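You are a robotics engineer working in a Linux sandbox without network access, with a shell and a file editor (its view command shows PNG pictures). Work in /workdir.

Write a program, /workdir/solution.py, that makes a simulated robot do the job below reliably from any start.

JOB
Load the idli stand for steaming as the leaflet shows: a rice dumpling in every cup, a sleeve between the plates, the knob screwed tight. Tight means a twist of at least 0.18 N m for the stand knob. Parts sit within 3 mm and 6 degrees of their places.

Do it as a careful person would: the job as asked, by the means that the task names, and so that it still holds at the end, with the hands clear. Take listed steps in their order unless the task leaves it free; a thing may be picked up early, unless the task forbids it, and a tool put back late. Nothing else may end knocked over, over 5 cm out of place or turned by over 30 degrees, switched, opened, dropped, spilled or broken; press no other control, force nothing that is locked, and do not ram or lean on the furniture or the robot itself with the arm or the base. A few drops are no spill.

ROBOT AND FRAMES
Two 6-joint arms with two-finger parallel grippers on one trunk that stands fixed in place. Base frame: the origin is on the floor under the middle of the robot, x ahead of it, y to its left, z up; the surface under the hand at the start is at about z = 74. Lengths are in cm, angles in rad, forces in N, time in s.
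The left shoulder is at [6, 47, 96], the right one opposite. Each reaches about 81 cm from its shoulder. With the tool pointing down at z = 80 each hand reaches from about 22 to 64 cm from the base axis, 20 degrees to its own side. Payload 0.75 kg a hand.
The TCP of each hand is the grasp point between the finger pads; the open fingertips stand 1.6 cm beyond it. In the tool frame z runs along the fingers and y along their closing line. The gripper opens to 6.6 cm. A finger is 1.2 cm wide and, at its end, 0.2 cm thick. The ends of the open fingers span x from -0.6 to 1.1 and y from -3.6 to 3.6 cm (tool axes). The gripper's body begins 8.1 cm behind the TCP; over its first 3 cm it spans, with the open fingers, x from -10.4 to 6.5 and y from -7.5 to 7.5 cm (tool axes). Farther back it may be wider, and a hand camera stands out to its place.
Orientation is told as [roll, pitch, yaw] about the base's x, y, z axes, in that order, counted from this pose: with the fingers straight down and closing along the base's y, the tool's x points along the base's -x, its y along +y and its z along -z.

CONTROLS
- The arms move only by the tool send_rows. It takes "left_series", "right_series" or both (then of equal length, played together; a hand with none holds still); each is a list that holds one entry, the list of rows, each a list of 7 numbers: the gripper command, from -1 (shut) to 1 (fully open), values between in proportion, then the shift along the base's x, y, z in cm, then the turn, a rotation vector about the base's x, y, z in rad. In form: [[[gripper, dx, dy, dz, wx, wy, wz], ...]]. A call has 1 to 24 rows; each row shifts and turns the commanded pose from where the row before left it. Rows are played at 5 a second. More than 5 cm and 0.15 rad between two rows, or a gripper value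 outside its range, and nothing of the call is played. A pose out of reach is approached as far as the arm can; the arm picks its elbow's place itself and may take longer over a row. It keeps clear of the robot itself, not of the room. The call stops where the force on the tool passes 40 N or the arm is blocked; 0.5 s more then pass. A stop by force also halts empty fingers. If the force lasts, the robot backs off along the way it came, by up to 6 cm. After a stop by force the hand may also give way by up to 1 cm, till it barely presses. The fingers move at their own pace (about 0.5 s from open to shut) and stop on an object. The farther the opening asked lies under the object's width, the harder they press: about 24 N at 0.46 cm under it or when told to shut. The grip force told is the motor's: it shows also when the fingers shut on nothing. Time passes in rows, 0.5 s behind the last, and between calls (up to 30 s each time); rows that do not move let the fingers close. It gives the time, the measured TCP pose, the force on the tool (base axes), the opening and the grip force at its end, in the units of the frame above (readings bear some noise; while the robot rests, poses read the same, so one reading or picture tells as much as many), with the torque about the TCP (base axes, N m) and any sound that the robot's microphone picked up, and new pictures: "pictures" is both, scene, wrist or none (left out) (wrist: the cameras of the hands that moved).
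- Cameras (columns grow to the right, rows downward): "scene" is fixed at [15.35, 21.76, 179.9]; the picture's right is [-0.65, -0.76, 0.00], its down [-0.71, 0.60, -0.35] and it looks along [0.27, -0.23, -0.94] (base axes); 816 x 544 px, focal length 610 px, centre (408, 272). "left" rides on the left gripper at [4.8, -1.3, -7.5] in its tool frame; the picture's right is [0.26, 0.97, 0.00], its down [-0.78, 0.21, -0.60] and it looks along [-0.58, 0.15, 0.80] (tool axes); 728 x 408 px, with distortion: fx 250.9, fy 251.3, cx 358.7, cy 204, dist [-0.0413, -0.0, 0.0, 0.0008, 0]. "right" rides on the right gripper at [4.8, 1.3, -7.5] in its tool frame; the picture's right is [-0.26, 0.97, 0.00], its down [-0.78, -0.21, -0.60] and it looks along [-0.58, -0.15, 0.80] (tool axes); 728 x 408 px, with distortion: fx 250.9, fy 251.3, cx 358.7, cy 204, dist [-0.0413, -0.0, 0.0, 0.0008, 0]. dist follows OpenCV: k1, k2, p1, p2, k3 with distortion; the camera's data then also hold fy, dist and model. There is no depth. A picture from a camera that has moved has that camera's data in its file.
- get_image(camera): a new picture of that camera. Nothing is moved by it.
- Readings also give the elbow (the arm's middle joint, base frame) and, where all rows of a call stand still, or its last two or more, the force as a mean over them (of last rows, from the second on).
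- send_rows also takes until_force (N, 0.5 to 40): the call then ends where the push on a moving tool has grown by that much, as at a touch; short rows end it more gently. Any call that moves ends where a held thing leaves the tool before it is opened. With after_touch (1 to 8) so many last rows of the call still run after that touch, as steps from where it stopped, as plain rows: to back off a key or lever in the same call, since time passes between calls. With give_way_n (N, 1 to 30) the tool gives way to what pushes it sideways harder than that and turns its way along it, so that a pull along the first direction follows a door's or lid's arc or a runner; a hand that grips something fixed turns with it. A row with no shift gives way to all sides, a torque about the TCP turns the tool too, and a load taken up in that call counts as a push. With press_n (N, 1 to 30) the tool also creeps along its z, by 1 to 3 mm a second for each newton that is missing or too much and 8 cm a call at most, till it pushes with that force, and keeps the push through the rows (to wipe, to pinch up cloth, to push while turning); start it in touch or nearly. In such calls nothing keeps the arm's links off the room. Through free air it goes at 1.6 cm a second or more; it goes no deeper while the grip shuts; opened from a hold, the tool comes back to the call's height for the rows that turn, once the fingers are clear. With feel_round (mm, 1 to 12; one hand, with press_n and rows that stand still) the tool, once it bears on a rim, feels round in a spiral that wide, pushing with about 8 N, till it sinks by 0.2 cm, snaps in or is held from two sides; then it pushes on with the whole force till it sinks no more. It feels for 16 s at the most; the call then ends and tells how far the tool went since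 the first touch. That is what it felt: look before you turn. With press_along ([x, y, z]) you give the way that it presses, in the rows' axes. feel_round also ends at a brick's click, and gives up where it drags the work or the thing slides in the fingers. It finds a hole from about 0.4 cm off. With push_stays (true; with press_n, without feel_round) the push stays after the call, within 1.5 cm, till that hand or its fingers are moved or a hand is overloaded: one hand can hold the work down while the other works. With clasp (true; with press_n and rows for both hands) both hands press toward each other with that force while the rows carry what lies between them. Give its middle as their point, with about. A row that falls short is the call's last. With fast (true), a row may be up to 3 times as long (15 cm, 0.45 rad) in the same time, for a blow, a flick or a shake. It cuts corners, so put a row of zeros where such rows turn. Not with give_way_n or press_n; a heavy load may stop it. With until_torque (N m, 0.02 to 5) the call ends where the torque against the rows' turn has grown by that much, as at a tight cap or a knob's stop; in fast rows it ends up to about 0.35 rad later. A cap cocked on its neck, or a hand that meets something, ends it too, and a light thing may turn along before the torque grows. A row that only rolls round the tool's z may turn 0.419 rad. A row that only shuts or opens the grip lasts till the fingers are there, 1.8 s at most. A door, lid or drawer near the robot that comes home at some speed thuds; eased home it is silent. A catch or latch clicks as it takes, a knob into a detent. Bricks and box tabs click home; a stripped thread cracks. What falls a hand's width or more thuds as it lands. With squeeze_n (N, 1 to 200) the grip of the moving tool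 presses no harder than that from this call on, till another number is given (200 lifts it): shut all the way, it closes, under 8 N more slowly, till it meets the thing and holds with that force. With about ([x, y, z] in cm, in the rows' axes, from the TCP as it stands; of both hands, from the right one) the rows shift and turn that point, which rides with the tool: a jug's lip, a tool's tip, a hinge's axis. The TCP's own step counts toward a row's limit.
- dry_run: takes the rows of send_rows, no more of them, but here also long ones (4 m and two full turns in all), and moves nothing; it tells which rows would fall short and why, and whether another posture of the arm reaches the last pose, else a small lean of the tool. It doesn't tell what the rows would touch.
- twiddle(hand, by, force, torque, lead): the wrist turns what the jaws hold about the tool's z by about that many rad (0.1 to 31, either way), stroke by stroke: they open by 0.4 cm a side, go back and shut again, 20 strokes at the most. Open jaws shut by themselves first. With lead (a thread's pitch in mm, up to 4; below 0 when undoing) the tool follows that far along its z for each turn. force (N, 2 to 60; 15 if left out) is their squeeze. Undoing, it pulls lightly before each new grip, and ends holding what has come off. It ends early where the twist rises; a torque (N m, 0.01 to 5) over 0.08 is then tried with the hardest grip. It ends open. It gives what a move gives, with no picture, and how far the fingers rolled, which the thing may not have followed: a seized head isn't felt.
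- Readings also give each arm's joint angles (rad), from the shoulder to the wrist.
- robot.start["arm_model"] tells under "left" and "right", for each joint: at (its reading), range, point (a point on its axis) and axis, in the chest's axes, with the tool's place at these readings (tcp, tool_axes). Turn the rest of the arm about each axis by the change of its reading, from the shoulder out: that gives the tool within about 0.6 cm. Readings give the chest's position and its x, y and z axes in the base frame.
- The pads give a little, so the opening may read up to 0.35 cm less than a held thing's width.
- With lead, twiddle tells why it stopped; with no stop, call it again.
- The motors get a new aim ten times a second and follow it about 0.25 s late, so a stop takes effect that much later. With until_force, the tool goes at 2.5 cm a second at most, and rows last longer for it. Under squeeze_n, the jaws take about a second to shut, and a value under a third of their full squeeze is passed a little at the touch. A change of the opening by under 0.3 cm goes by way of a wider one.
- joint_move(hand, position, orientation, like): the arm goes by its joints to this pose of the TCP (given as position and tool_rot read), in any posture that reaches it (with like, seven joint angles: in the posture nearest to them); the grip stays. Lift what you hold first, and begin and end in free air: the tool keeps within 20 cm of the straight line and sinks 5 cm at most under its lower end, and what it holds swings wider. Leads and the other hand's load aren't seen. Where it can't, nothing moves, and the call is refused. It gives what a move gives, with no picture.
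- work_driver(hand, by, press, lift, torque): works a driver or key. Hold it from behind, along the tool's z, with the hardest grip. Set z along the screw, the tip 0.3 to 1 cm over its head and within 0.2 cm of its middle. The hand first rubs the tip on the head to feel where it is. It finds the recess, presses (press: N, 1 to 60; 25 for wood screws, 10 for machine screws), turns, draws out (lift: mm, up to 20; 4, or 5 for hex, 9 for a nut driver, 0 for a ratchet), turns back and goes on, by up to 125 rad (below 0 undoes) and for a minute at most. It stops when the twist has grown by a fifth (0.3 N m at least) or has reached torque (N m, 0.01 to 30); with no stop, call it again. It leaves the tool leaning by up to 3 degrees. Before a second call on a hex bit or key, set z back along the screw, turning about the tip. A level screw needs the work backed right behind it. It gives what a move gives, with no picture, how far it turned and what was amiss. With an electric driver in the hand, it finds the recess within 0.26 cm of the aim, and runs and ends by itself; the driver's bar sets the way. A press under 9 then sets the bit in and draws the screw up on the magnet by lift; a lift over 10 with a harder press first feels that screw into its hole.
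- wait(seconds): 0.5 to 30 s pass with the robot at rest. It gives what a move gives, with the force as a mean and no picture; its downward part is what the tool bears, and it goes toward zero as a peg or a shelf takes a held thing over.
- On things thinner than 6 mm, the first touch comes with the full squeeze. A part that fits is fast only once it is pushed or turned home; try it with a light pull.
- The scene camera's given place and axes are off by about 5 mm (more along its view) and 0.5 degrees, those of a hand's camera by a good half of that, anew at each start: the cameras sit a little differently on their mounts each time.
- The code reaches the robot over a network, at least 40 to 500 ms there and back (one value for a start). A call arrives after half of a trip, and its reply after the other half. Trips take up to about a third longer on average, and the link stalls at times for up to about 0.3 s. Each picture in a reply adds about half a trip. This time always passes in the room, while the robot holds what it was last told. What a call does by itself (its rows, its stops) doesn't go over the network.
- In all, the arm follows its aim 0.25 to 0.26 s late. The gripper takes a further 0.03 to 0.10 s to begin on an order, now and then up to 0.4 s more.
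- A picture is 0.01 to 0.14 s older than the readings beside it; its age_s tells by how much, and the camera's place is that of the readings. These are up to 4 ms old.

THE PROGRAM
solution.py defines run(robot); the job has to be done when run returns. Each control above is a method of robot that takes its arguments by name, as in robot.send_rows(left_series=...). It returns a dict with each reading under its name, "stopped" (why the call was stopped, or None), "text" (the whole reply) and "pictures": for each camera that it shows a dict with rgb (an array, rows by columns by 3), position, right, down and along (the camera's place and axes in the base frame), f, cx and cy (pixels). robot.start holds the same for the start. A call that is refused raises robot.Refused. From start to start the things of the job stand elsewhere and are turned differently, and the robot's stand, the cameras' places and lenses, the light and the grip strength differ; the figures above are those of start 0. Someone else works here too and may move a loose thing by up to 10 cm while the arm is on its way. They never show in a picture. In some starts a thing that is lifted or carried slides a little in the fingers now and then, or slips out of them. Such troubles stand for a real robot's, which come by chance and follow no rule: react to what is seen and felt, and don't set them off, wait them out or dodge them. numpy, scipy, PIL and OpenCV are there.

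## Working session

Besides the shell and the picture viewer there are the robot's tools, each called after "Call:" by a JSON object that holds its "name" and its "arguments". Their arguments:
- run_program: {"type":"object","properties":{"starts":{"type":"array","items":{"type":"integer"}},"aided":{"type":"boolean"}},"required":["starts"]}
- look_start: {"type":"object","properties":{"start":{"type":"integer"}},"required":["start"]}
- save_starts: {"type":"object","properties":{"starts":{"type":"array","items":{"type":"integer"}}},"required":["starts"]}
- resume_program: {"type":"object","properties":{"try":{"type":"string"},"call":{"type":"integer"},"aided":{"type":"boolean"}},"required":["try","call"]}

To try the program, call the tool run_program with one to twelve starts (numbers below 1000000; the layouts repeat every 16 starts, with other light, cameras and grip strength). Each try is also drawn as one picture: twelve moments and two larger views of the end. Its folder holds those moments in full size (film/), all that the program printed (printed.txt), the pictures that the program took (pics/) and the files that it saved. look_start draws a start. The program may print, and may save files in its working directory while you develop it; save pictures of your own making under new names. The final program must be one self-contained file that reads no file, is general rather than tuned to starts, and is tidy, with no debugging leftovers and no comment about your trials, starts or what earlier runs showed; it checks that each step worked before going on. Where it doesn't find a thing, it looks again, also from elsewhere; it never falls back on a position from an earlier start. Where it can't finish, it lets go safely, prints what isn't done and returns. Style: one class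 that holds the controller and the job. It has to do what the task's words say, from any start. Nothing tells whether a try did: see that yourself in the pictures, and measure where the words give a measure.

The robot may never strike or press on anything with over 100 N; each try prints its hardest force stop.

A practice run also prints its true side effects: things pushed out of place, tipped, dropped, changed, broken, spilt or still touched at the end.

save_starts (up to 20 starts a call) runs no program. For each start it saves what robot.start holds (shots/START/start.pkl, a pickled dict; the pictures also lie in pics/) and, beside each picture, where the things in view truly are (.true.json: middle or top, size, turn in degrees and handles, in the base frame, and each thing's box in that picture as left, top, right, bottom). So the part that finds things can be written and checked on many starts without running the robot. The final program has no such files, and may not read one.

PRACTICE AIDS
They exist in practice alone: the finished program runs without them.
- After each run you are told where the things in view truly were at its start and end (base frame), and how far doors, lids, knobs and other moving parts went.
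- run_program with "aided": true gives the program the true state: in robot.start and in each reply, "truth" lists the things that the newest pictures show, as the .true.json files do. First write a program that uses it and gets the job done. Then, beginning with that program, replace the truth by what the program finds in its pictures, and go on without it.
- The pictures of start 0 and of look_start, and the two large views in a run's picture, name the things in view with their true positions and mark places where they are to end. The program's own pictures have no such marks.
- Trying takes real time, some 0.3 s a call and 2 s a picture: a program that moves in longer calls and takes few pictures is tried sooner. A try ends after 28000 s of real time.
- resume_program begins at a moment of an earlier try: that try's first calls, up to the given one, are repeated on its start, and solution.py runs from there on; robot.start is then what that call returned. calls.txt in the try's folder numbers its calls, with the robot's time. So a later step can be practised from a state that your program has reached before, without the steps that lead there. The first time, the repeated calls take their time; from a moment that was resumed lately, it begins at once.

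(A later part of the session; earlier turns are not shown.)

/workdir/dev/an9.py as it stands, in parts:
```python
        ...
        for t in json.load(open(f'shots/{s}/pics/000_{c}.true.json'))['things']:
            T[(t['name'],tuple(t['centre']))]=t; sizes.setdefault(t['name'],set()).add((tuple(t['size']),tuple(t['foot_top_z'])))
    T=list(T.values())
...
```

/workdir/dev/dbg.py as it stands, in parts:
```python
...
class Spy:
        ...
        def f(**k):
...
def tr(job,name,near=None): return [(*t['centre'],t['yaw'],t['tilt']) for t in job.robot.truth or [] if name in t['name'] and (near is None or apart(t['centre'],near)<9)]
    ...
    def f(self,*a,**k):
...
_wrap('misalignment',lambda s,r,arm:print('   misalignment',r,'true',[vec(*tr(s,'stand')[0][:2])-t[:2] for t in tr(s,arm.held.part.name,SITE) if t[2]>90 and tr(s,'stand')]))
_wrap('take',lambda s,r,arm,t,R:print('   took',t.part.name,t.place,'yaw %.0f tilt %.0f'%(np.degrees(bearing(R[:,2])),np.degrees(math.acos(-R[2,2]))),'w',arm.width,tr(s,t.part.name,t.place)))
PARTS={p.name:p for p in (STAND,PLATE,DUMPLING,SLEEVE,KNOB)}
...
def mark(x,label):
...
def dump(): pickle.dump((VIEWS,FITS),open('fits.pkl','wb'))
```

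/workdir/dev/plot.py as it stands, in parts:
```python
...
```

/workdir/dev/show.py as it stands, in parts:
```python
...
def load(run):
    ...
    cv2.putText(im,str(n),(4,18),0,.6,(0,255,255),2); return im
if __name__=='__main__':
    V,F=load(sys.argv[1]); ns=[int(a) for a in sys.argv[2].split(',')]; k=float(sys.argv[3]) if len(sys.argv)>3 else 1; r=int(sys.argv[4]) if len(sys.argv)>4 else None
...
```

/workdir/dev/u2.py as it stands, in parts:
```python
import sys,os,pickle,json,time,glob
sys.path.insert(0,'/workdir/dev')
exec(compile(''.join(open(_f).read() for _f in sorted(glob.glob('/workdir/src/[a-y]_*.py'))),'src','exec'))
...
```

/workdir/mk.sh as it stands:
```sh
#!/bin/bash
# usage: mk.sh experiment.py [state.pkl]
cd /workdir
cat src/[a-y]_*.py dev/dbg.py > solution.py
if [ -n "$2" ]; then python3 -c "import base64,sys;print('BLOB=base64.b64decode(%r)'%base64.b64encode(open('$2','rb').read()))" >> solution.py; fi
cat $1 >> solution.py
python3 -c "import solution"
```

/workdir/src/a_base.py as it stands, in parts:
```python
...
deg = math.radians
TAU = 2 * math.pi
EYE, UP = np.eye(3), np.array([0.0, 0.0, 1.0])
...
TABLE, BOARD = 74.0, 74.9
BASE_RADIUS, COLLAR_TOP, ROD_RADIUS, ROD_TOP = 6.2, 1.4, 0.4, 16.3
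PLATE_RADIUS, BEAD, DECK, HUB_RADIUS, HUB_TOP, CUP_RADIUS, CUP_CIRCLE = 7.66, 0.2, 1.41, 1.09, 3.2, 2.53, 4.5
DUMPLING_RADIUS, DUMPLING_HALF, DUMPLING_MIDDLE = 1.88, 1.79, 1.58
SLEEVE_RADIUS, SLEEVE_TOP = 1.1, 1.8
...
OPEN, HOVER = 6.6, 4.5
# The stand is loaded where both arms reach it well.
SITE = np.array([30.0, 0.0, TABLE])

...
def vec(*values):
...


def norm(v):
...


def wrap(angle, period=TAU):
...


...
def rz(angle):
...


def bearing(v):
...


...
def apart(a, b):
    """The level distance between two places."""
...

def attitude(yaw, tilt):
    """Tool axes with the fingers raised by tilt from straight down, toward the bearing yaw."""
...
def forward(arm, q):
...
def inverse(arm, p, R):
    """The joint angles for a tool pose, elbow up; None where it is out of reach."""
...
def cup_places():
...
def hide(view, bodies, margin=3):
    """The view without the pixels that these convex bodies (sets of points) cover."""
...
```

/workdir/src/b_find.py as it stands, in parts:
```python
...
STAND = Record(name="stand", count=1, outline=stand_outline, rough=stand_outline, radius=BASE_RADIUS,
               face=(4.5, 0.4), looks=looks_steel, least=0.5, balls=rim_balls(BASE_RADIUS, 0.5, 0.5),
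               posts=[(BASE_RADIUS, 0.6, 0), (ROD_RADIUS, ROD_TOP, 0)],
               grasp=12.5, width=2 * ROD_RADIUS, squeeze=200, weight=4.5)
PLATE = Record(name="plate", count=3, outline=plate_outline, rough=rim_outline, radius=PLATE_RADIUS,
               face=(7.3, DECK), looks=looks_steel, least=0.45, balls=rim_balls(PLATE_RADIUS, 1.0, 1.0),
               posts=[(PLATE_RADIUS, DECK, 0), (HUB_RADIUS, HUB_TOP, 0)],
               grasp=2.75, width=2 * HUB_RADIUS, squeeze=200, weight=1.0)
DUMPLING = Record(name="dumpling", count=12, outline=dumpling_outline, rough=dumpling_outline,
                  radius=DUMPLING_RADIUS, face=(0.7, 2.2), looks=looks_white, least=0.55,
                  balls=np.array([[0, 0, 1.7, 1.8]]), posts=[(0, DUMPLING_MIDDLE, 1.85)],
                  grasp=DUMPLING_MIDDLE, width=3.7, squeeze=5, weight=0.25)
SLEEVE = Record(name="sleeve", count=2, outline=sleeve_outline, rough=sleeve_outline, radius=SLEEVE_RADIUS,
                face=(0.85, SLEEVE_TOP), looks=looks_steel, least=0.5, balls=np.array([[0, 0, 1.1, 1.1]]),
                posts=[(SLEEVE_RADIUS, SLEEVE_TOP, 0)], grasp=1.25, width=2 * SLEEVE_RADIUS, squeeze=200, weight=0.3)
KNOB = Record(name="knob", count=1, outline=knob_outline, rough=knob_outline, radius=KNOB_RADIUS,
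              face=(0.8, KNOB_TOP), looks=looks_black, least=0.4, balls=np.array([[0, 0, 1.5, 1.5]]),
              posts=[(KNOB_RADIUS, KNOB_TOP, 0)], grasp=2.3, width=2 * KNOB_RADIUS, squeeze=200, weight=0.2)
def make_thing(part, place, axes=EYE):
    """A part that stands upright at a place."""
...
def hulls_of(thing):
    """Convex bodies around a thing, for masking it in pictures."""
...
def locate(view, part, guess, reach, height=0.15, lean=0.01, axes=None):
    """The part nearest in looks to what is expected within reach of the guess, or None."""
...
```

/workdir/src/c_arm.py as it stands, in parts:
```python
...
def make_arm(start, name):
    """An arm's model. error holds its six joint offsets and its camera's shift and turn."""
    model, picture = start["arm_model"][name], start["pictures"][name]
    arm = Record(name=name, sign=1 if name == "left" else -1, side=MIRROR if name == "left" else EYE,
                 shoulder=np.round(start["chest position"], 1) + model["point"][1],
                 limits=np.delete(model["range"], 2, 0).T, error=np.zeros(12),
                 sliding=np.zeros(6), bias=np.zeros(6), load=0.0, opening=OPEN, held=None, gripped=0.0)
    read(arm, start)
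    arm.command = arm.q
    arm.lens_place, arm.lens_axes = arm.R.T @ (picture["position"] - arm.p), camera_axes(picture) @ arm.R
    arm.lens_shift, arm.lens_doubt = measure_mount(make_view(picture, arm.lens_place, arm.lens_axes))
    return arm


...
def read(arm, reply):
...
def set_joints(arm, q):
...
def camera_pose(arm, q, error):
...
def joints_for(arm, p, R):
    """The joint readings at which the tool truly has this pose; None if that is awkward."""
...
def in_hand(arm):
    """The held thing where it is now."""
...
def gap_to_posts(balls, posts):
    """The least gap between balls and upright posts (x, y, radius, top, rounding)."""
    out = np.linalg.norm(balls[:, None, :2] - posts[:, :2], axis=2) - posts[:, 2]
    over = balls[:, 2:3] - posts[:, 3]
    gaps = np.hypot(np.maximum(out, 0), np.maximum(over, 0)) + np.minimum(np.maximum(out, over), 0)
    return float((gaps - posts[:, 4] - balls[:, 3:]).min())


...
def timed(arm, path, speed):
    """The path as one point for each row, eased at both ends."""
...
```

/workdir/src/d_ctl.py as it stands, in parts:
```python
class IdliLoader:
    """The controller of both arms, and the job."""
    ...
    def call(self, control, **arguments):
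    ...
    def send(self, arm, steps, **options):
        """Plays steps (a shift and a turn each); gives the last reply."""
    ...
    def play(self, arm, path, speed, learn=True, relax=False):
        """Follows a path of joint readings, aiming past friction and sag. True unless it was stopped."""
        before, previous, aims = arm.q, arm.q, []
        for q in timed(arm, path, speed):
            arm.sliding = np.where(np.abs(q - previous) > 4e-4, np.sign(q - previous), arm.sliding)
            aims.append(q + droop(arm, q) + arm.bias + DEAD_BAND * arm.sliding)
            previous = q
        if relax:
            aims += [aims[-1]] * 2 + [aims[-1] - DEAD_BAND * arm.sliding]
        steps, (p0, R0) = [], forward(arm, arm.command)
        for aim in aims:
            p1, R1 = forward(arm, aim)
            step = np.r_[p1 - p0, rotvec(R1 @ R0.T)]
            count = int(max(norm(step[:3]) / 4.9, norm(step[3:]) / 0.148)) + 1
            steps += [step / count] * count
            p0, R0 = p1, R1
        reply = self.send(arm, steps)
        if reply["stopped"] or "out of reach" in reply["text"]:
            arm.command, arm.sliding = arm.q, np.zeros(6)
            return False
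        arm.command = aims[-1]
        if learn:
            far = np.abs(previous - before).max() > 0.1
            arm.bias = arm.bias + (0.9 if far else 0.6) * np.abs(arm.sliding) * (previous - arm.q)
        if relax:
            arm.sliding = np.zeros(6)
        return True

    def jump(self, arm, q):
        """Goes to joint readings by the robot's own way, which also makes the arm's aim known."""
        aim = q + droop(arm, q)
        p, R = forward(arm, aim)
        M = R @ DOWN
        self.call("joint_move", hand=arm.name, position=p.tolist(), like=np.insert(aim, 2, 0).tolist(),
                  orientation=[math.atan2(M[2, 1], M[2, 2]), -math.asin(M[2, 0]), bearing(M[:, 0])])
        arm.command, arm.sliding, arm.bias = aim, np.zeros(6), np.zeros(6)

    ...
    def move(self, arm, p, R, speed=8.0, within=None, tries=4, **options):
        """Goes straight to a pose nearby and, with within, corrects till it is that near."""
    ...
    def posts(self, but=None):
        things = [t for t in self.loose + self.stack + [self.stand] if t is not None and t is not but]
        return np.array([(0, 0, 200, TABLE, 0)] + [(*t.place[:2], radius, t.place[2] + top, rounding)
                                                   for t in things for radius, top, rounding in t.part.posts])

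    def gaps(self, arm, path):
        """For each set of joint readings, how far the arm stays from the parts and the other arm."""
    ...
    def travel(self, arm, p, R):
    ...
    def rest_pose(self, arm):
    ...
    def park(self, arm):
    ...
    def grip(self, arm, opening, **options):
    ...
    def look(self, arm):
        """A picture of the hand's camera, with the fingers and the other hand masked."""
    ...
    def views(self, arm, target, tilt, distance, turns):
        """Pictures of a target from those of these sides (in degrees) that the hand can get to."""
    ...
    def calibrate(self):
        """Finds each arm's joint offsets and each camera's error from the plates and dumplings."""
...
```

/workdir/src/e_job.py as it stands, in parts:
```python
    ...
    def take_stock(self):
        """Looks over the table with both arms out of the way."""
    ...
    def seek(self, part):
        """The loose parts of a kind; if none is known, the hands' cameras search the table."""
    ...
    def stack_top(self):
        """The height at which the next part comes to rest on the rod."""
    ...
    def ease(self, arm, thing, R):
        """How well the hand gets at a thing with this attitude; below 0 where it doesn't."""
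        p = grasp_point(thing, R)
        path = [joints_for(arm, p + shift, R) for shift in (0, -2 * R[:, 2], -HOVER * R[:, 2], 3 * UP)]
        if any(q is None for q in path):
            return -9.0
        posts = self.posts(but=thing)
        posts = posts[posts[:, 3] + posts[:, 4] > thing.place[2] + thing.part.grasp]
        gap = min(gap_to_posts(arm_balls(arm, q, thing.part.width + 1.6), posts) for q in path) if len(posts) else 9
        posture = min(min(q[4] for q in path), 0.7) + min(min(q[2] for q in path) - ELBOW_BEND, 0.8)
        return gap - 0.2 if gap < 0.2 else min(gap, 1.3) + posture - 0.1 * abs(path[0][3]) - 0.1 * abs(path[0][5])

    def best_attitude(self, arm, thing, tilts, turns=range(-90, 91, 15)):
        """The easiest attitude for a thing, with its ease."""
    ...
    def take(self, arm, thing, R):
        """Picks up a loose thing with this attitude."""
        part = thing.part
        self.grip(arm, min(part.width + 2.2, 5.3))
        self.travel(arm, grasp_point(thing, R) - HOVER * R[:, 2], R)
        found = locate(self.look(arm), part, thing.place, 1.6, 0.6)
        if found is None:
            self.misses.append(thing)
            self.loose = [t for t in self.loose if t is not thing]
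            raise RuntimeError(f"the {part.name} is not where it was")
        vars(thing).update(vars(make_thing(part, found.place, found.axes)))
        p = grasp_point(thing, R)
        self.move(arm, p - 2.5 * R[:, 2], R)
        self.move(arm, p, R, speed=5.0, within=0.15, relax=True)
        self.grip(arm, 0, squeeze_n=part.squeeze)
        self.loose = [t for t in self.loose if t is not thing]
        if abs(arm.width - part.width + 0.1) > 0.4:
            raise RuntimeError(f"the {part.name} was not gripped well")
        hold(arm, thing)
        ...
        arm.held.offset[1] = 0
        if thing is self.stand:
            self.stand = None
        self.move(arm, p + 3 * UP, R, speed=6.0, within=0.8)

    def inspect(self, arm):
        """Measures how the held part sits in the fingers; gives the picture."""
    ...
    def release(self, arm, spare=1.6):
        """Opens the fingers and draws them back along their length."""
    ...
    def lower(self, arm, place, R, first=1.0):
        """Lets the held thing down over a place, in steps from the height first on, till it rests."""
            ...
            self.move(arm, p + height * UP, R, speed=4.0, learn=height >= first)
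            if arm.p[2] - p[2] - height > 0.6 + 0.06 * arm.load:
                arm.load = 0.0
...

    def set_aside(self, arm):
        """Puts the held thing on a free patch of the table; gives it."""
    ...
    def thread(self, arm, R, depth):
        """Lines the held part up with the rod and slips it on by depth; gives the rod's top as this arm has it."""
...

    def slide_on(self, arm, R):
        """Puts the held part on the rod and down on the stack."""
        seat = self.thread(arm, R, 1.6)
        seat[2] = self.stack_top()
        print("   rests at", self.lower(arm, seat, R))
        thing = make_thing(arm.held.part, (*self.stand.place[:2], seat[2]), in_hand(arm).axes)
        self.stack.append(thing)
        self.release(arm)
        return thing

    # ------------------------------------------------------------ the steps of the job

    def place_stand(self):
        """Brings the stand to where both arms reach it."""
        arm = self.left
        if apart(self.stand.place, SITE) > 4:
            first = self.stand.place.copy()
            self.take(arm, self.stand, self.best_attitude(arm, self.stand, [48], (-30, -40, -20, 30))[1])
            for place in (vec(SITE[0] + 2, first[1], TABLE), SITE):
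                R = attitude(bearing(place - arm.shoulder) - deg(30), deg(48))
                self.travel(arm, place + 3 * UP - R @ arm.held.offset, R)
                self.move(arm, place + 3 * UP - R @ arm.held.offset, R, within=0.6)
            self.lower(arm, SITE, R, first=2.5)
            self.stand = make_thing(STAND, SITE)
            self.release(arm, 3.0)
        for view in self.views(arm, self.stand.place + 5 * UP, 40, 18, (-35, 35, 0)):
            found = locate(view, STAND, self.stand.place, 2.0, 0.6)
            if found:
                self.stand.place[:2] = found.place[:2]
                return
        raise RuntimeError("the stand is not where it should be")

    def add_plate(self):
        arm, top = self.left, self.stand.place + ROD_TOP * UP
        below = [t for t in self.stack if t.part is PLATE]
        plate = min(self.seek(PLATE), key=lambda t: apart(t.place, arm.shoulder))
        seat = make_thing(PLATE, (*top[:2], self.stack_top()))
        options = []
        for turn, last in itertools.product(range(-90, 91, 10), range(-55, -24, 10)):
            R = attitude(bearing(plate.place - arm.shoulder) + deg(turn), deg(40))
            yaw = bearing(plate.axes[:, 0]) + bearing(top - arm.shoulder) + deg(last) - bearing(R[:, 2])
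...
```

```bash
cd /workdir && cat > dev/ed.py <<'E'
def sub(f,a,b,new):
    s=open(f).read(); i=s.index(a); j=s.index(b,i) if b else len(s); open(f,'w').write(s[:i]+new+s[j:])
def rep(f,a,b):
    s=open(f).read(); assert a in s,a; open(f,'w').write(s.replace(a,b))
A,B,C,D,J='src/a_base.py','src/b_find.py','src/c_arm.py','src/d_ctl.py','src/e_job.py'
E
python3 - <<'E'
exec(open('dev/ed.py').read())
rep(A,"6.2, 1.4, 0.4, 16.3","6.2, 1.8, 0.4, 16.3")
rep(A,"SITE = np.array([30.0, 0.0, TABLE])","SITE = np.array([31.0, 0.0, TABLE])\n\n# The table and the robot's platform, as wide posts (x, y, radius, top, rounding).\nFURNITURE = [(0, 0, 200, TABLE, 0), (-1e4, 0, 1e4 + 19.5, 82.5, 0)]")
rep(D,"""np.array([(0, 0, 200, TABLE, 0)] + [(*t.place[:2], radius, t.place[2] + top, rounding)
                                                   for t in things for radius, top, rounding in t.part.posts])""","""np.array(FURNITURE + [(*t.place[:2], radius, t.place[2] + top, rounding)
                                     for t in things for radius, top, rounding in t.part.posts])""")
rep(J,"> 0.6 + 0.06 * arm.load","> 0.42 + 0.03 * arm.load")
rep(J," if len(posts) else 9","")
sub(J,'    def slide_on',None,'''    def slide_on(self, arm, R):
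        """Puts the held part on the rod and down on the stack."""
        seat = self.thread(arm, R, 1.6)
        seat[2] = self.stack_top()
        if self.lower(arm, seat, R) > 1.0:
            raise RuntimeError(f"the {arm.held.part.name} sticks on the rod")
        self.release(arm)

    # ------------------------------------------------------------ checking the stand

    def on_stand(self, part):
        return [t for t in self.stack if t.part is part]

    def seat(self, part, cup=None):
        """The next part of this kind, or the dumpling of this cup, as it is to sit."""
        if cup is None:
            return make_thing(part, (*self.stand.place[:2], self.stack_top()))
        plate = self.on_stand(PLATE)[-1]
        return make_thing(part, plate.place + plate.axes @ cup + CUP_FLOOR * UP)

    def confirm(self, arm, thing):
        """Looks, from where the hand is and then from other sides, whether a thing sits in its place."""
        here = [self.look(arm)] if norm(arm.p - thing.place) < 12 else []
        for view in itertools.chain(here, self.views(arm, thing.place + 2 * UP, 32, 15, (-35, 35))):
            found = locate(view, thing.part, thing.place, 0.7, 0.5)
            if found and apart(found.place, thing.place) < 1 and abs(found.place[2] - thing.place[2]) < 0.8:
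                return found
        return None

    def seated(self, arm, thing):
        """Adds a thing to the stack if it is seen to sit there."""
        found = self.confirm(arm, thing)
        if found:
            self.stack.append(make_thing(thing.part, thing.place, found.axes))
        return bool(found)

    def stagger_error(self, yaw, below):
        """How far a plate with this yaw is turned from sitting staggered on the plates below."""
        errors = [wrap(yaw - bearing(t.axes[:, 0]) - (len(below) - k) * TAU / 8, TAU / 4) for k, t in enumerate(below)]
        return errors[0] + np.mean([wrap(e - errors[0], TAU / 4) for e in errors]) if below else 0.0

    # ------------------------------------------------------------ the steps of the job

    def bring_stand(self):
        """Carries the stand by its rod to where both arms reach it."""
        arm, first = self.left, self.stand.place.copy()
        self.take(arm, self.stand, self.best_attitude(arm, self.stand, [48], (-30, -40, -20, 30))[1])
        for place in (vec(SITE[0] + 1, first[1], TABLE), SITE):
            R = attitude(bearing(place - arm.shoulder) - deg(30), deg(48))
            self.travel(arm, place + 3 * UP - R @ arm.held.offset, R)
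            self.move(arm, place + 3 * UP - R @ arm.held.offset, R, within=0.6)
        self.lower(arm, SITE, R, first=2.5)
        self.stand = make_thing(STAND, SITE)
        self.release(arm, 3.0)

    def stand_is_near(self):
        if apart(self.stand.place, SITE) > 2.5:
            return False
        for view in self.views(self.left, self.stand.place + 5 * UP, 40, 18, (-35, 35, 0)):
            found = locate(view, STAND, self.stand.place, 2.0, 0.6)
            if found:
                self.stand.place[:2] = found.place[:2]
                return True
        return False

    def add_plate(self):
        arm, top = self.left, self.stand.place + ROD_TOP * UP
        plate = min(self.seek(PLATE), key=lambda t: apart(t.place, arm.shoulder))
        options = []
        for turn, last in itertools.product(range(-90, 91, 10), range(-55, -24, 10)):
            R = attitude(bearing(plate.place - arm.shoulder) + deg(turn), deg(40))
            yaw = bearing(plate.axes[:, 0]) + bearing(top - arm.shoulder) + deg(last) - bearing(R[:, 2])
            wrong = self.stagger_error(yaw, self.on_stand(PLATE))
            if abs(wrong) < deg(5.1):
                options.append((self.ease(arm, plate, R) - 0.01 * abs(last + 45), R, yaw - wrong))
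        _, R, yaw = max(options, key=lambda option: option[0])
        self.take(arm, plate, R)
        R = rz(yaw) @ arm.held.turn.T
        self.travel(arm, top + 2.5 * UP - R @ arm.held.offset, R)
        self.inspect(arm)
        self.slide_on(arm, rz(yaw) @ arm.held.turn.T)

    def add_dumpling(self, cup):
        arm, plate, seat = self.right, self.on_stand(PLATE)[-1], self.seat(DUMPLING, cup)
        self.park(self.left)
        seat.place += 0.55 * UP
        leaving = {tilt: self.best_attitude(arm, seat, [tilt]) for tilt in (12, 20, 28, 36)}
        for dumpling in sorted(self.seek(DUMPLING), key=lambda t: -t.place[0]):
            taking = {tilt: self.best_attitude(arm, dumpling, [tilt]) for tilt in leaving}
            tilt = max(leaving, key=lambda t: min(taking[t][0], leaving[t][0]) - 0.005 * t)
            if min(taking[tilt][0], leaving[tilt][0]) > 0:
                break
        else:
            raise RuntimeError("no dumpling is within reach")
        self.take(arm, dumpling, taking[tilt][1])
        R = leaving[tilt][1]
        self.travel(arm, seat.place + 3 * UP - R @ arm.held.offset, R)
        view = self.inspect(arm)
        for t in self.on_stand(DUMPLING) + [in_hand(arm)]:
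            view = hide(view, hulls_of(t) if t.place[2] > plate.place[2] else [])
        found = locate(view, PLATE, plate.place, 1.0, 0.5, 0.01, plate.axes)
        if found is None:
            raise RuntimeError("the plate is not where it was")
        plate.axes = rz(bearing(found.axes[:, 0]))
        place = found.place + plate.axes @ cup + (CUP_FLOOR + 0.55) * UP
        self.move(arm, place - R @ arm.held.offset, R, speed=5.0, within=0.2, relax=True)
        self.release(arm, 0.9)

    def add_sleeve(self):
        arm, top = self.right, self.stand.place + ROD_TOP * UP
        options = [(self.best_attitude(arm, t, [42, 48]), t) for t in self.seek(SLEEVE)]
        (_, R), sleeve = max(options, key=lambda option: option[0][0])
        self.take(arm, sleeve, R)
        R = attitude(bearing(top - arm.shoulder) + deg(45), math.acos(-R[2, 2]))
        self.travel(arm, top + 2.5 * UP - R @ arm.held.offset, R)
        self.slide_on(arm, R)

    def add_knob(self):
        arm, top = self.right, self.stand.place + ROD_TOP * UP
        knob = self.seek(KNOB)[0]
        if self.best_attitude(arm, knob, [0])[0] < 0:
            self.take(arm, knob, self.best_attitude(arm, knob, [25, 35, 45])[1])
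            knob = self.set_aside(arm)
        self.take(arm, knob, self.best_attitude(arm, knob, [0])[1])
        R = attitude(bearing(top - arm.shoulder) + deg(45), 0)
        self.travel(arm, top + 2.5 * UP - R @ arm.held.offset, R)

    # ------------------------------------------------------------ the job

    def free(self, arm):
        """Brings a hand that met with trouble into free air, and puts down what it holds."""
        self.call("wait", seconds=0.5)
        if arm.held and arm.width < 0.78 * arm.gripped:
            arm.held, arm.load = None, 0.0
        if arm.held:
            at = in_hand(arm).place
            on_rod = self.stand and apart(at, self.stand.place) < 1.5
            way = max(TABLE + ROD_TOP + 1.5 - at[2] if on_rod else 0, 1.5) * UP
        else:
            self.grip(arm, max(arm.opening, min(arm.gripped + 1.5, OPEN)))
            way = -HOVER * arm.R[:, 2] * (self.gaps(arm, [arm.q])[0] < 3 or arm.p[2] < 90)
        count = int(norm(way)) + 1
        self.send(arm, [np.r_[way / count, 0, 0, 0]] * count)
        if arm.adrift:
            self.jump(arm, arm.q)
        else:
            p, R = forward(arm, arm.command)
            arm.command = inverse(arm, p + way, R)
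        if arm.held:
            self.set_aside(arm)

    def accomplish(self, do, check, tries=5):
        """Does a step till its check holds; after trouble it frees the hands and looks around anew."""
        for attempt in range(tries):
            try:
                if attempt:
                    for arm in self.arms:
                        self.free(arm)
                    self.take_stock()
                    if check():
                        return
                do()
                if check():
                    return
                print("Trouble: the part is not seen in its place.")
            except (RuntimeError, self.robot.Refused) as trouble:
                print(f"Trouble: {trouble}.")
        raise RuntimeError("it failed again and again")

    def steps(self):
        """The leaflet's steps in their order: a name, what to do and how to check it."""
        steps = [("bring the stand near", self.bring_stand, self.stand_is_near)]
        for level in (1, 2, 3):
            steps.append((f"put on plate {level}", self.add_plate, lambda: self.seated(self.left, self.seat(PLATE))))
            steps += [(f"fill cup {k + 1} of plate {level}", lambda cup=cup: self.add_dumpling(cup),
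                       lambda cup=cup: self.seated(self.right, self.seat(DUMPLING, cup)))
                      for k, cup in enumerate(cup_places())]
            if level < 3:
                steps.append((f"put on sleeve {level}", self.add_sleeve,
                              lambda: self.seated(self.right, self.seat(SLEEVE))))
        return steps
''')
rep(A,"DUMPLING_RADIUS, DUMPLING_HALF, DUMPLING_MIDDLE = 1.88, 1.79, 1.58","DUMPLING_RADIUS, DUMPLING_HALF, DUMPLING_MIDDLE, CUP_FLOOR = 1.88, 1.79, 1.58, 0.25")
rep(C,"gripped=0.0)","gripped=0.0, adrift=True)")
rep(D,"arm.command, arm.sliding = arm.q, np.zeros(6)\n","arm.command, arm.sliding, arm.adrift = arm.q, np.zeros(6), True\n")
rep(D,"arm.command, arm.sliding, arm.bias = aim, np.zeros(6), np.zeros(6)","arm.command, arm.sliding, arm.bias, arm.adrift = aim, np.zeros(6), np.zeros(6), False")
rep(J,'''        if thing is self.stand:
            self.stand = None
''','''        if thing is self.stand:
            self.stand = None
''')
E
cat > dev/e6.py <<'E'
def run(robot):
    r=SPY[0]=Spy(robot); x=IdliLoader(r); L,R=x.arms; VERBOSE[0]=1
    try:
        for a in x.arms: x.jump(a,joints_for(a,*x.rest_pose(a)))
        x.calibrate()
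        x.take_stock()
        for name,do,check in x.steps():
            mark(x,name); x.accomplish(do,check); print('T',tr(x,'stand'),tr(x,'plate',SITE),tr(x,'sleeve',SITE))
        mark(x,'knob'); x.add_knob()
        mark(x,'end')
    except Exception as e: print([f.name for f in traceback.extract_tb(e.__traceback__)],repr(e))
    dump()
E
./mk.sh dev/e6.py
```

```text
(no output)
```

Call:
{"name": "run_program", "arguments": {"starts": [1,6], "aided": true}}

```text
start 1: the program ran to its end; ended at 57 s after 26 calls; force stops 0; side effects: none; picture: runs/013_start1/film.png
truly, at the start (base frame, cm): idli stand middle [54.2, 16.6, 82.2], turned -86.0 degrees; idli plate middle [48.5, 52.5, 76.5], turned 90.0 degrees; rice dumpling middle [44.0, -0.4, 76.6], turned 88.0 degrees; rice dumpling middle [44.0, -6.8, 76.6], turned 138.0 degrees; rice dumpling middle [43.4, -13.2, 76.6], turned -172.0 degrees; rice dumpling middle [43.5, -19.6, 76.6], turned -122.0 degrees; spacer sleeve middle [63.1, -3.8, 75.8], turned -91.0 degrees; idli plate middle [48.5, 35.5, 76.5], turned 107.0 degrees; rice dumpling middle [50.4, -1.0, 76.6], turned 108.0 degrees; rice dumpling middle [50.5, -7.4, 76.6], turned 158.0 degrees; rice dumpling middle [49.9, -13.8, 76.6], turned -152.0 degrees; rice dumpling middle [51.3, -21.8, 76.6], turned 31.0 degrees; spacer sleeve middle [64.7, -9.7, 75.8], turned 88.0 degrees; idli plate middle [62.7, 44.0, 76.5], turned 124.0 degrees; rice dumpling middle [56.9, -1.6, 76.6], turned 128.0 degrees; rice dumpling middle [57.0, -8.0, 76.6], turned 178.0 degrees
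truly, at the end (base frame, cm): idli stand middle [54.2, 16.6, 82.2], turned -86.0 degrees; idli plate middle [48.5, 52.5, 76.5], turned 90.0 degrees; rice dumpling middle [44.0, -0.4, 76.6], turned 88.0 degrees; rice dumpling middle [44.0, -6.8, 76.6], turned 138.0 degrees; rice dumpling middle [43.4, -13.2, 76.6], turned -172.0 degrees; rice dumpling middle [43.5, -19.6, 76.6], turned -122.0 degrees; spacer sleeve middle [63.1, -3.8, 75.8], turned -91.0 degrees; idli plate middle [48.5, 35.5, 76.5], turned 107.0 degrees; rice dumpling middle [50.4, -1.0, 76.6], turned 108.0 degrees; rice dumpling middle [50.5, -7.4, 76.6], turned 158.0 degrees; rice dumpling middle [49.9, -13.8, 76.6], turned -152.0 degrees; rice dumpling middle [51.3, -21.8, 76.6], turned 31.0 degrees; spacer sleeve middle [64.7, -9.7, 75.8], turned 88.0 degrees; idli plate middle [62.7, 44.0, 76.5], turned 124.0 degrees; rice dumpling middle [56.9, -1.6, 76.6], turned 128.0 degrees; rice dumpling middle [57.0, -8.0, 76.6], turned 178.0 degrees
== #26 t=56 bring the stand near
['run', 'accomplish', 'bring_stand', 'best_attitude', '<genexpr>', 'ease', '<genexpr>', 'gap_to_posts', '_amin'] ValueError('zero-size array to reduction operation minimum which has no identity')

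start 6: the program ran to its end; ended at 54 s after 27 calls; force stops 0; side effects: none; picture: runs/013_start6/film.png
truly, at the start (base frame, cm): idli stand middle [52.5, 11.4, 82.2], turned -85.0 degrees; idli plate middle [48.5, 47.5, 76.5], turned 90.0 degrees; rice dumpling middle [42.7, -4.7, 76.6], turned -173.0 degrees; rice dumpling middle [44.0, -11.1, 76.6], turned 139.0 degrees; rice dumpling middle [43.6, -17.5, 76.6], turned -171.0 degrees; rice dumpling middle [43.7, -23.9, 76.6], turned -121.0 degrees; spacer sleeve middle [64.9, -6.5, 75.8], turned 89.0 degrees; idli plate middle [48.5, 30.5, 76.5], turned 107.0 degrees; rice dumpling middle [50.3, -5.1, 76.6], turned 109.0 degrees; rice dumpling middle [50.5, -11.5, 76.6], turned 159.0 degrees; rice dumpling middle [50.0, -17.9, 76.6], turned -151.0 degrees; rice dumpling middle [50.2, -24.3, 76.6], turned -101.0 degrees; spacer sleeve middle [64.7, -13.5, 75.8], turned 89.0 degrees; idli plate middle [62.7, 39.0, 76.5], turned 124.0 degrees; rice dumpling middle [56.8, -5.6, 76.6], turned 129.0 degrees; rice dumpling middle [57.0, -12.0, 76.6], turned 179.0 degrees
truly, at the end (base frame, cm): idli stand middle [52.5, 11.4, 82.2], turned -85.0 degrees; idli plate middle [48.5, 47.5, 76.5], turned 90.0 degrees; rice dumpling middle [42.7, -4.7, 76.6], turned -173.0 degrees; rice dumpling middle [44.0, -11.1, 76.6], turned 139.0 degrees; rice dumpling middle [43.6, -17.5, 76.6], turned -171.0 degrees; rice dumpling middle [43.7, -23.9, 76.6], turned -121.0 degrees; spacer sleeve middle [64.9, -6.5, 75.8], turned 89.0 degrees; idli plate middle [48.5, 30.5, 76.5], turned 107.0 degrees; rice dumpling middle [50.3, -5.1, 76.6], turned 109.0 degrees; rice dumpling middle [50.5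, -11.5, 76.6], turned 159.0 degrees; rice dumpling middle [50.0, -17.9, 76.6], turned -151.0 degrees; rice dumpling middle [50.2, -24.3, 76.6], turned -101.0 degrees; spacer sleeve middle [64.7, -13.5, 75.8], turned 89.0 degrees; idli plate middle [62.7, 39.0, 76.5], turned 124.0 degrees; rice dumpling middle [56.8, -5.6, 76.6], turned 129.0 degrees; rice dumpling middle [57.0, -12.0, 76.6], turned 179.0 degrees
== #27 t=54 bring the stand near
['run', 'accomplish', 'bring_stand', 'best_attitude', '<genexpr>', 'ease', '<genexpr>', 'gap_to_posts', '_amin'] ValueError('zero-size array to reduction operation minimum which has no identity')
```

```bash
cd /workdir && python3 - <<'E'
exec(open('dev/ed.py').read())
rep(C,"(gaps - posts[:, 4] - balls[:, 3:]).min())","(gaps - posts[:, 4] - balls[:, 3:]).min(initial=99))")
E
cat > dev/mock.py <<'E'
# planning check with an ideal arm and ideal eyes
import sys; sys.path.insert(0,'/workdir/dev')
import u2; from u2 import *
import traceback
def world(s):
    st=pickle.load(open(f'/workdir/shots/{s}/start.pkl','rb')); T={}
    for c in ('scene','left','right'):
        for t in json.load(open(f'/workdir/shots/{s}/pics/000_{c}.true.json'))['things']: T[tuple(t['centre'])]=t
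    W=[]
    for t in T.values():
        for p in (STAND,PLATE,DUMPLING,SLEEVE,KNOB):
            if p.name in t['name'].split()[-1]: W.append(make_thing(p,(*t['centre'][:2],t['foot_top_z'][0]),rz(deg(t['yaw']-45))))
    sl=[t.place for t in W if t.part is SLEEVE]; ds=[t.place for t in W if t.part is DUMPLING]
    y0=max(d[1] for d in ds)
    for x in (56.8,50.3,43.7):
        for k in range(4):
            p=vec(x,y0-1-6.4*k,BOARD)
            if sum(t.part is DUMPLING for t in W)<12 and all(apart(p,t.place)>4.8 for t in W): W.append(make_thing(DUMPLING,p))
    if not any(t.part is KNOB for t in W): W.append(make_thing(KNOB,(65,min(p[1] for p in sl)-6.5,BOARD)))
    return st,W
def test(s,verbose=False):
    st,W=world(s); u2.measure_mount=lambda v:(np.zeros(3),.1)
    x=IdliLoader(Record(start=st,Refused=KeyError)); info=Record(gap=9,len=0,where='')
    def play(arm,path,speed,**k):
        info.len+=len(timed(arm,path,speed))/5+.7
        if speed>10:
            g=x.gaps(arm,path).min()
            if g<info.gap: info.gap,info.where=g,info.step
        set_joints(arm,path[-1]); return True
    def grip(arm,o,**k): arm.opening=o; arm.width=o if o else info.part.width-.08
    take=x.take
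    def take2(arm,t,R):
        info.part=t.part; e=x.ease(arm,t,R)
        if e<.8 or verbose: print('   ease',info.step,t.part.name,t.place,round(e,2),'yaw %.0f tilt %.0f'%(np.degrees(bearing(R[:,2])),np.degrees(math.acos(-R[2,2]))))
        take(arm,t,R)
    def lower(arm,place,R,first=1): x.move(arm,place-R@arm.held.offset,R); return 0
    x.play,x.grip,x.take,x.lower=play,grip,take2,lower
    x.look=lambda arm:Record(position=camera_pose(arm,arm.q,arm.error)[0]); u2.hide=lambda v,b:v
    u2.locate=lambda view,part,guess,reach,height=0,lean=0,axes=None:Record(part=part,place=guess.copy(),axes=axes if axes is not None else info.axes(guess,part),quality=1)
    def axes(g,part):
        n=[t for t in W if t.part is part and apart(t.place,g)<1]
        return n[0].axes if n else info.last
    info.axes=axes; rel=x.release
    def release(arm,*a): info.last=in_hand(arm).axes; rel(arm,*a)
    x.release=release; info.last=EYE
    u2.locate_rod=lambda v,f,l:Record(place=f+ROD_TOP*UP)
    x.call=lambda *a,**k:dict(text='',stopped=None); x.send=lambda *a,**k:dict(text='',stopped=None)
    for a in x.arms: set_joints(a,joints_for(a,*x.rest_pose(a)))
    x.stand=[t for t in W if t.part is STAND][0]; x.loose=[t for t in W if t.part is not STAND]; t0=time.time()
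    try:
        for name,do,check in x.steps()+([('knob',x.add_knob,lambda:1)] if len(x.steps())<19 else []):
            info.step=name
            if 'tight' in name or 'check' in name: continue
            do(); assert check() or 'knob' in name
    except Exception as e: print('  FAIL',info.step,[f.name for f in traceback.extract_tb(e.__traceback__)][1:],repr(e))
    print(s,'gap %.2f'%info.gap,info.where,'time %.0f cpu %.0f'%(info.len,time.time()-t0))
if __name__=='__main__':
    for s in eval(sys.argv[1]): test(s,len(sys.argv)>2)
E
python3 dev/mock.py [0] v; python3 dev/mock.py "range(1,6)"
```

```text
   ease bring the stand near stand [52.9  3.6 74. ] 2.56 yaw -83 tilt 48
   ease put on plate 1 plate [48.5 42.5 74.9] 2.49 yaw -96 tilt 40
   ease fill cup 1 of plate 1 dumpling [ 56.8 -28.5  74.9] 2.65 yaw -25 tilt 20
   ease fill cup 2 of plate 1 dumpling [ 56.8 -34.9  74.9] 2.8 yaw 13 tilt 12
   ease fill cup 3 of plate 1 dumpling [ 56.6 -21.   74.9] 2.76 yaw 27 tilt 12
   ease fill cup 4 of plate 1 dumpling [ 55.6 -14.7  74.9] 2.62 yaw -12 tilt 28
   ease put on sleeve 1 sleeve [ 63.8 -14.6  74.9] 2.49 yaw -1 tilt 42
   ease put on plate 2 plate [48.5 25.5 74.9] 2.5 yaw 53 tilt 40
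  FAIL put on plate 2 ['add_plate', 'travel'] RuntimeError('the left arm finds no clear way')
0 gap 1.23 fill cup 1 of plate 1 time 171 cpu 1
  FAIL put on plate 2 ['add_plate', 'travel'] RuntimeError('the left arm finds no clear way')
1 gap 1.46 fill cup 3 of plate 1 time 164 cpu 1
  FAIL fill cup 3 of plate 1 ['<lambda>', 'add_dumpling', 'travel'] RuntimeError('the right arm finds no clear way')
2 gap 1.23 fill cup 1 of plate 1 time 102 cpu 1
  FAIL put on plate 2 ['add_plate', 'travel'] RuntimeError('the left arm finds no clear way')
3 gap 1.46 fill cup 3 of plate 1 time 168 cpu 1
  FAIL put on plate 2 ['add_plate', 'travel'] RuntimeError('the left arm finds no clear way')
4 gap 1.23 fill cup 1 of plate 1 time 168 cpu 1
  FAIL put on plate 2 ['add_plate', 'travel'] RuntimeError('the left arm finds no clear way')
5 gap 1.11 fill cup 1 of plate 1 time 164 cpu 1
```

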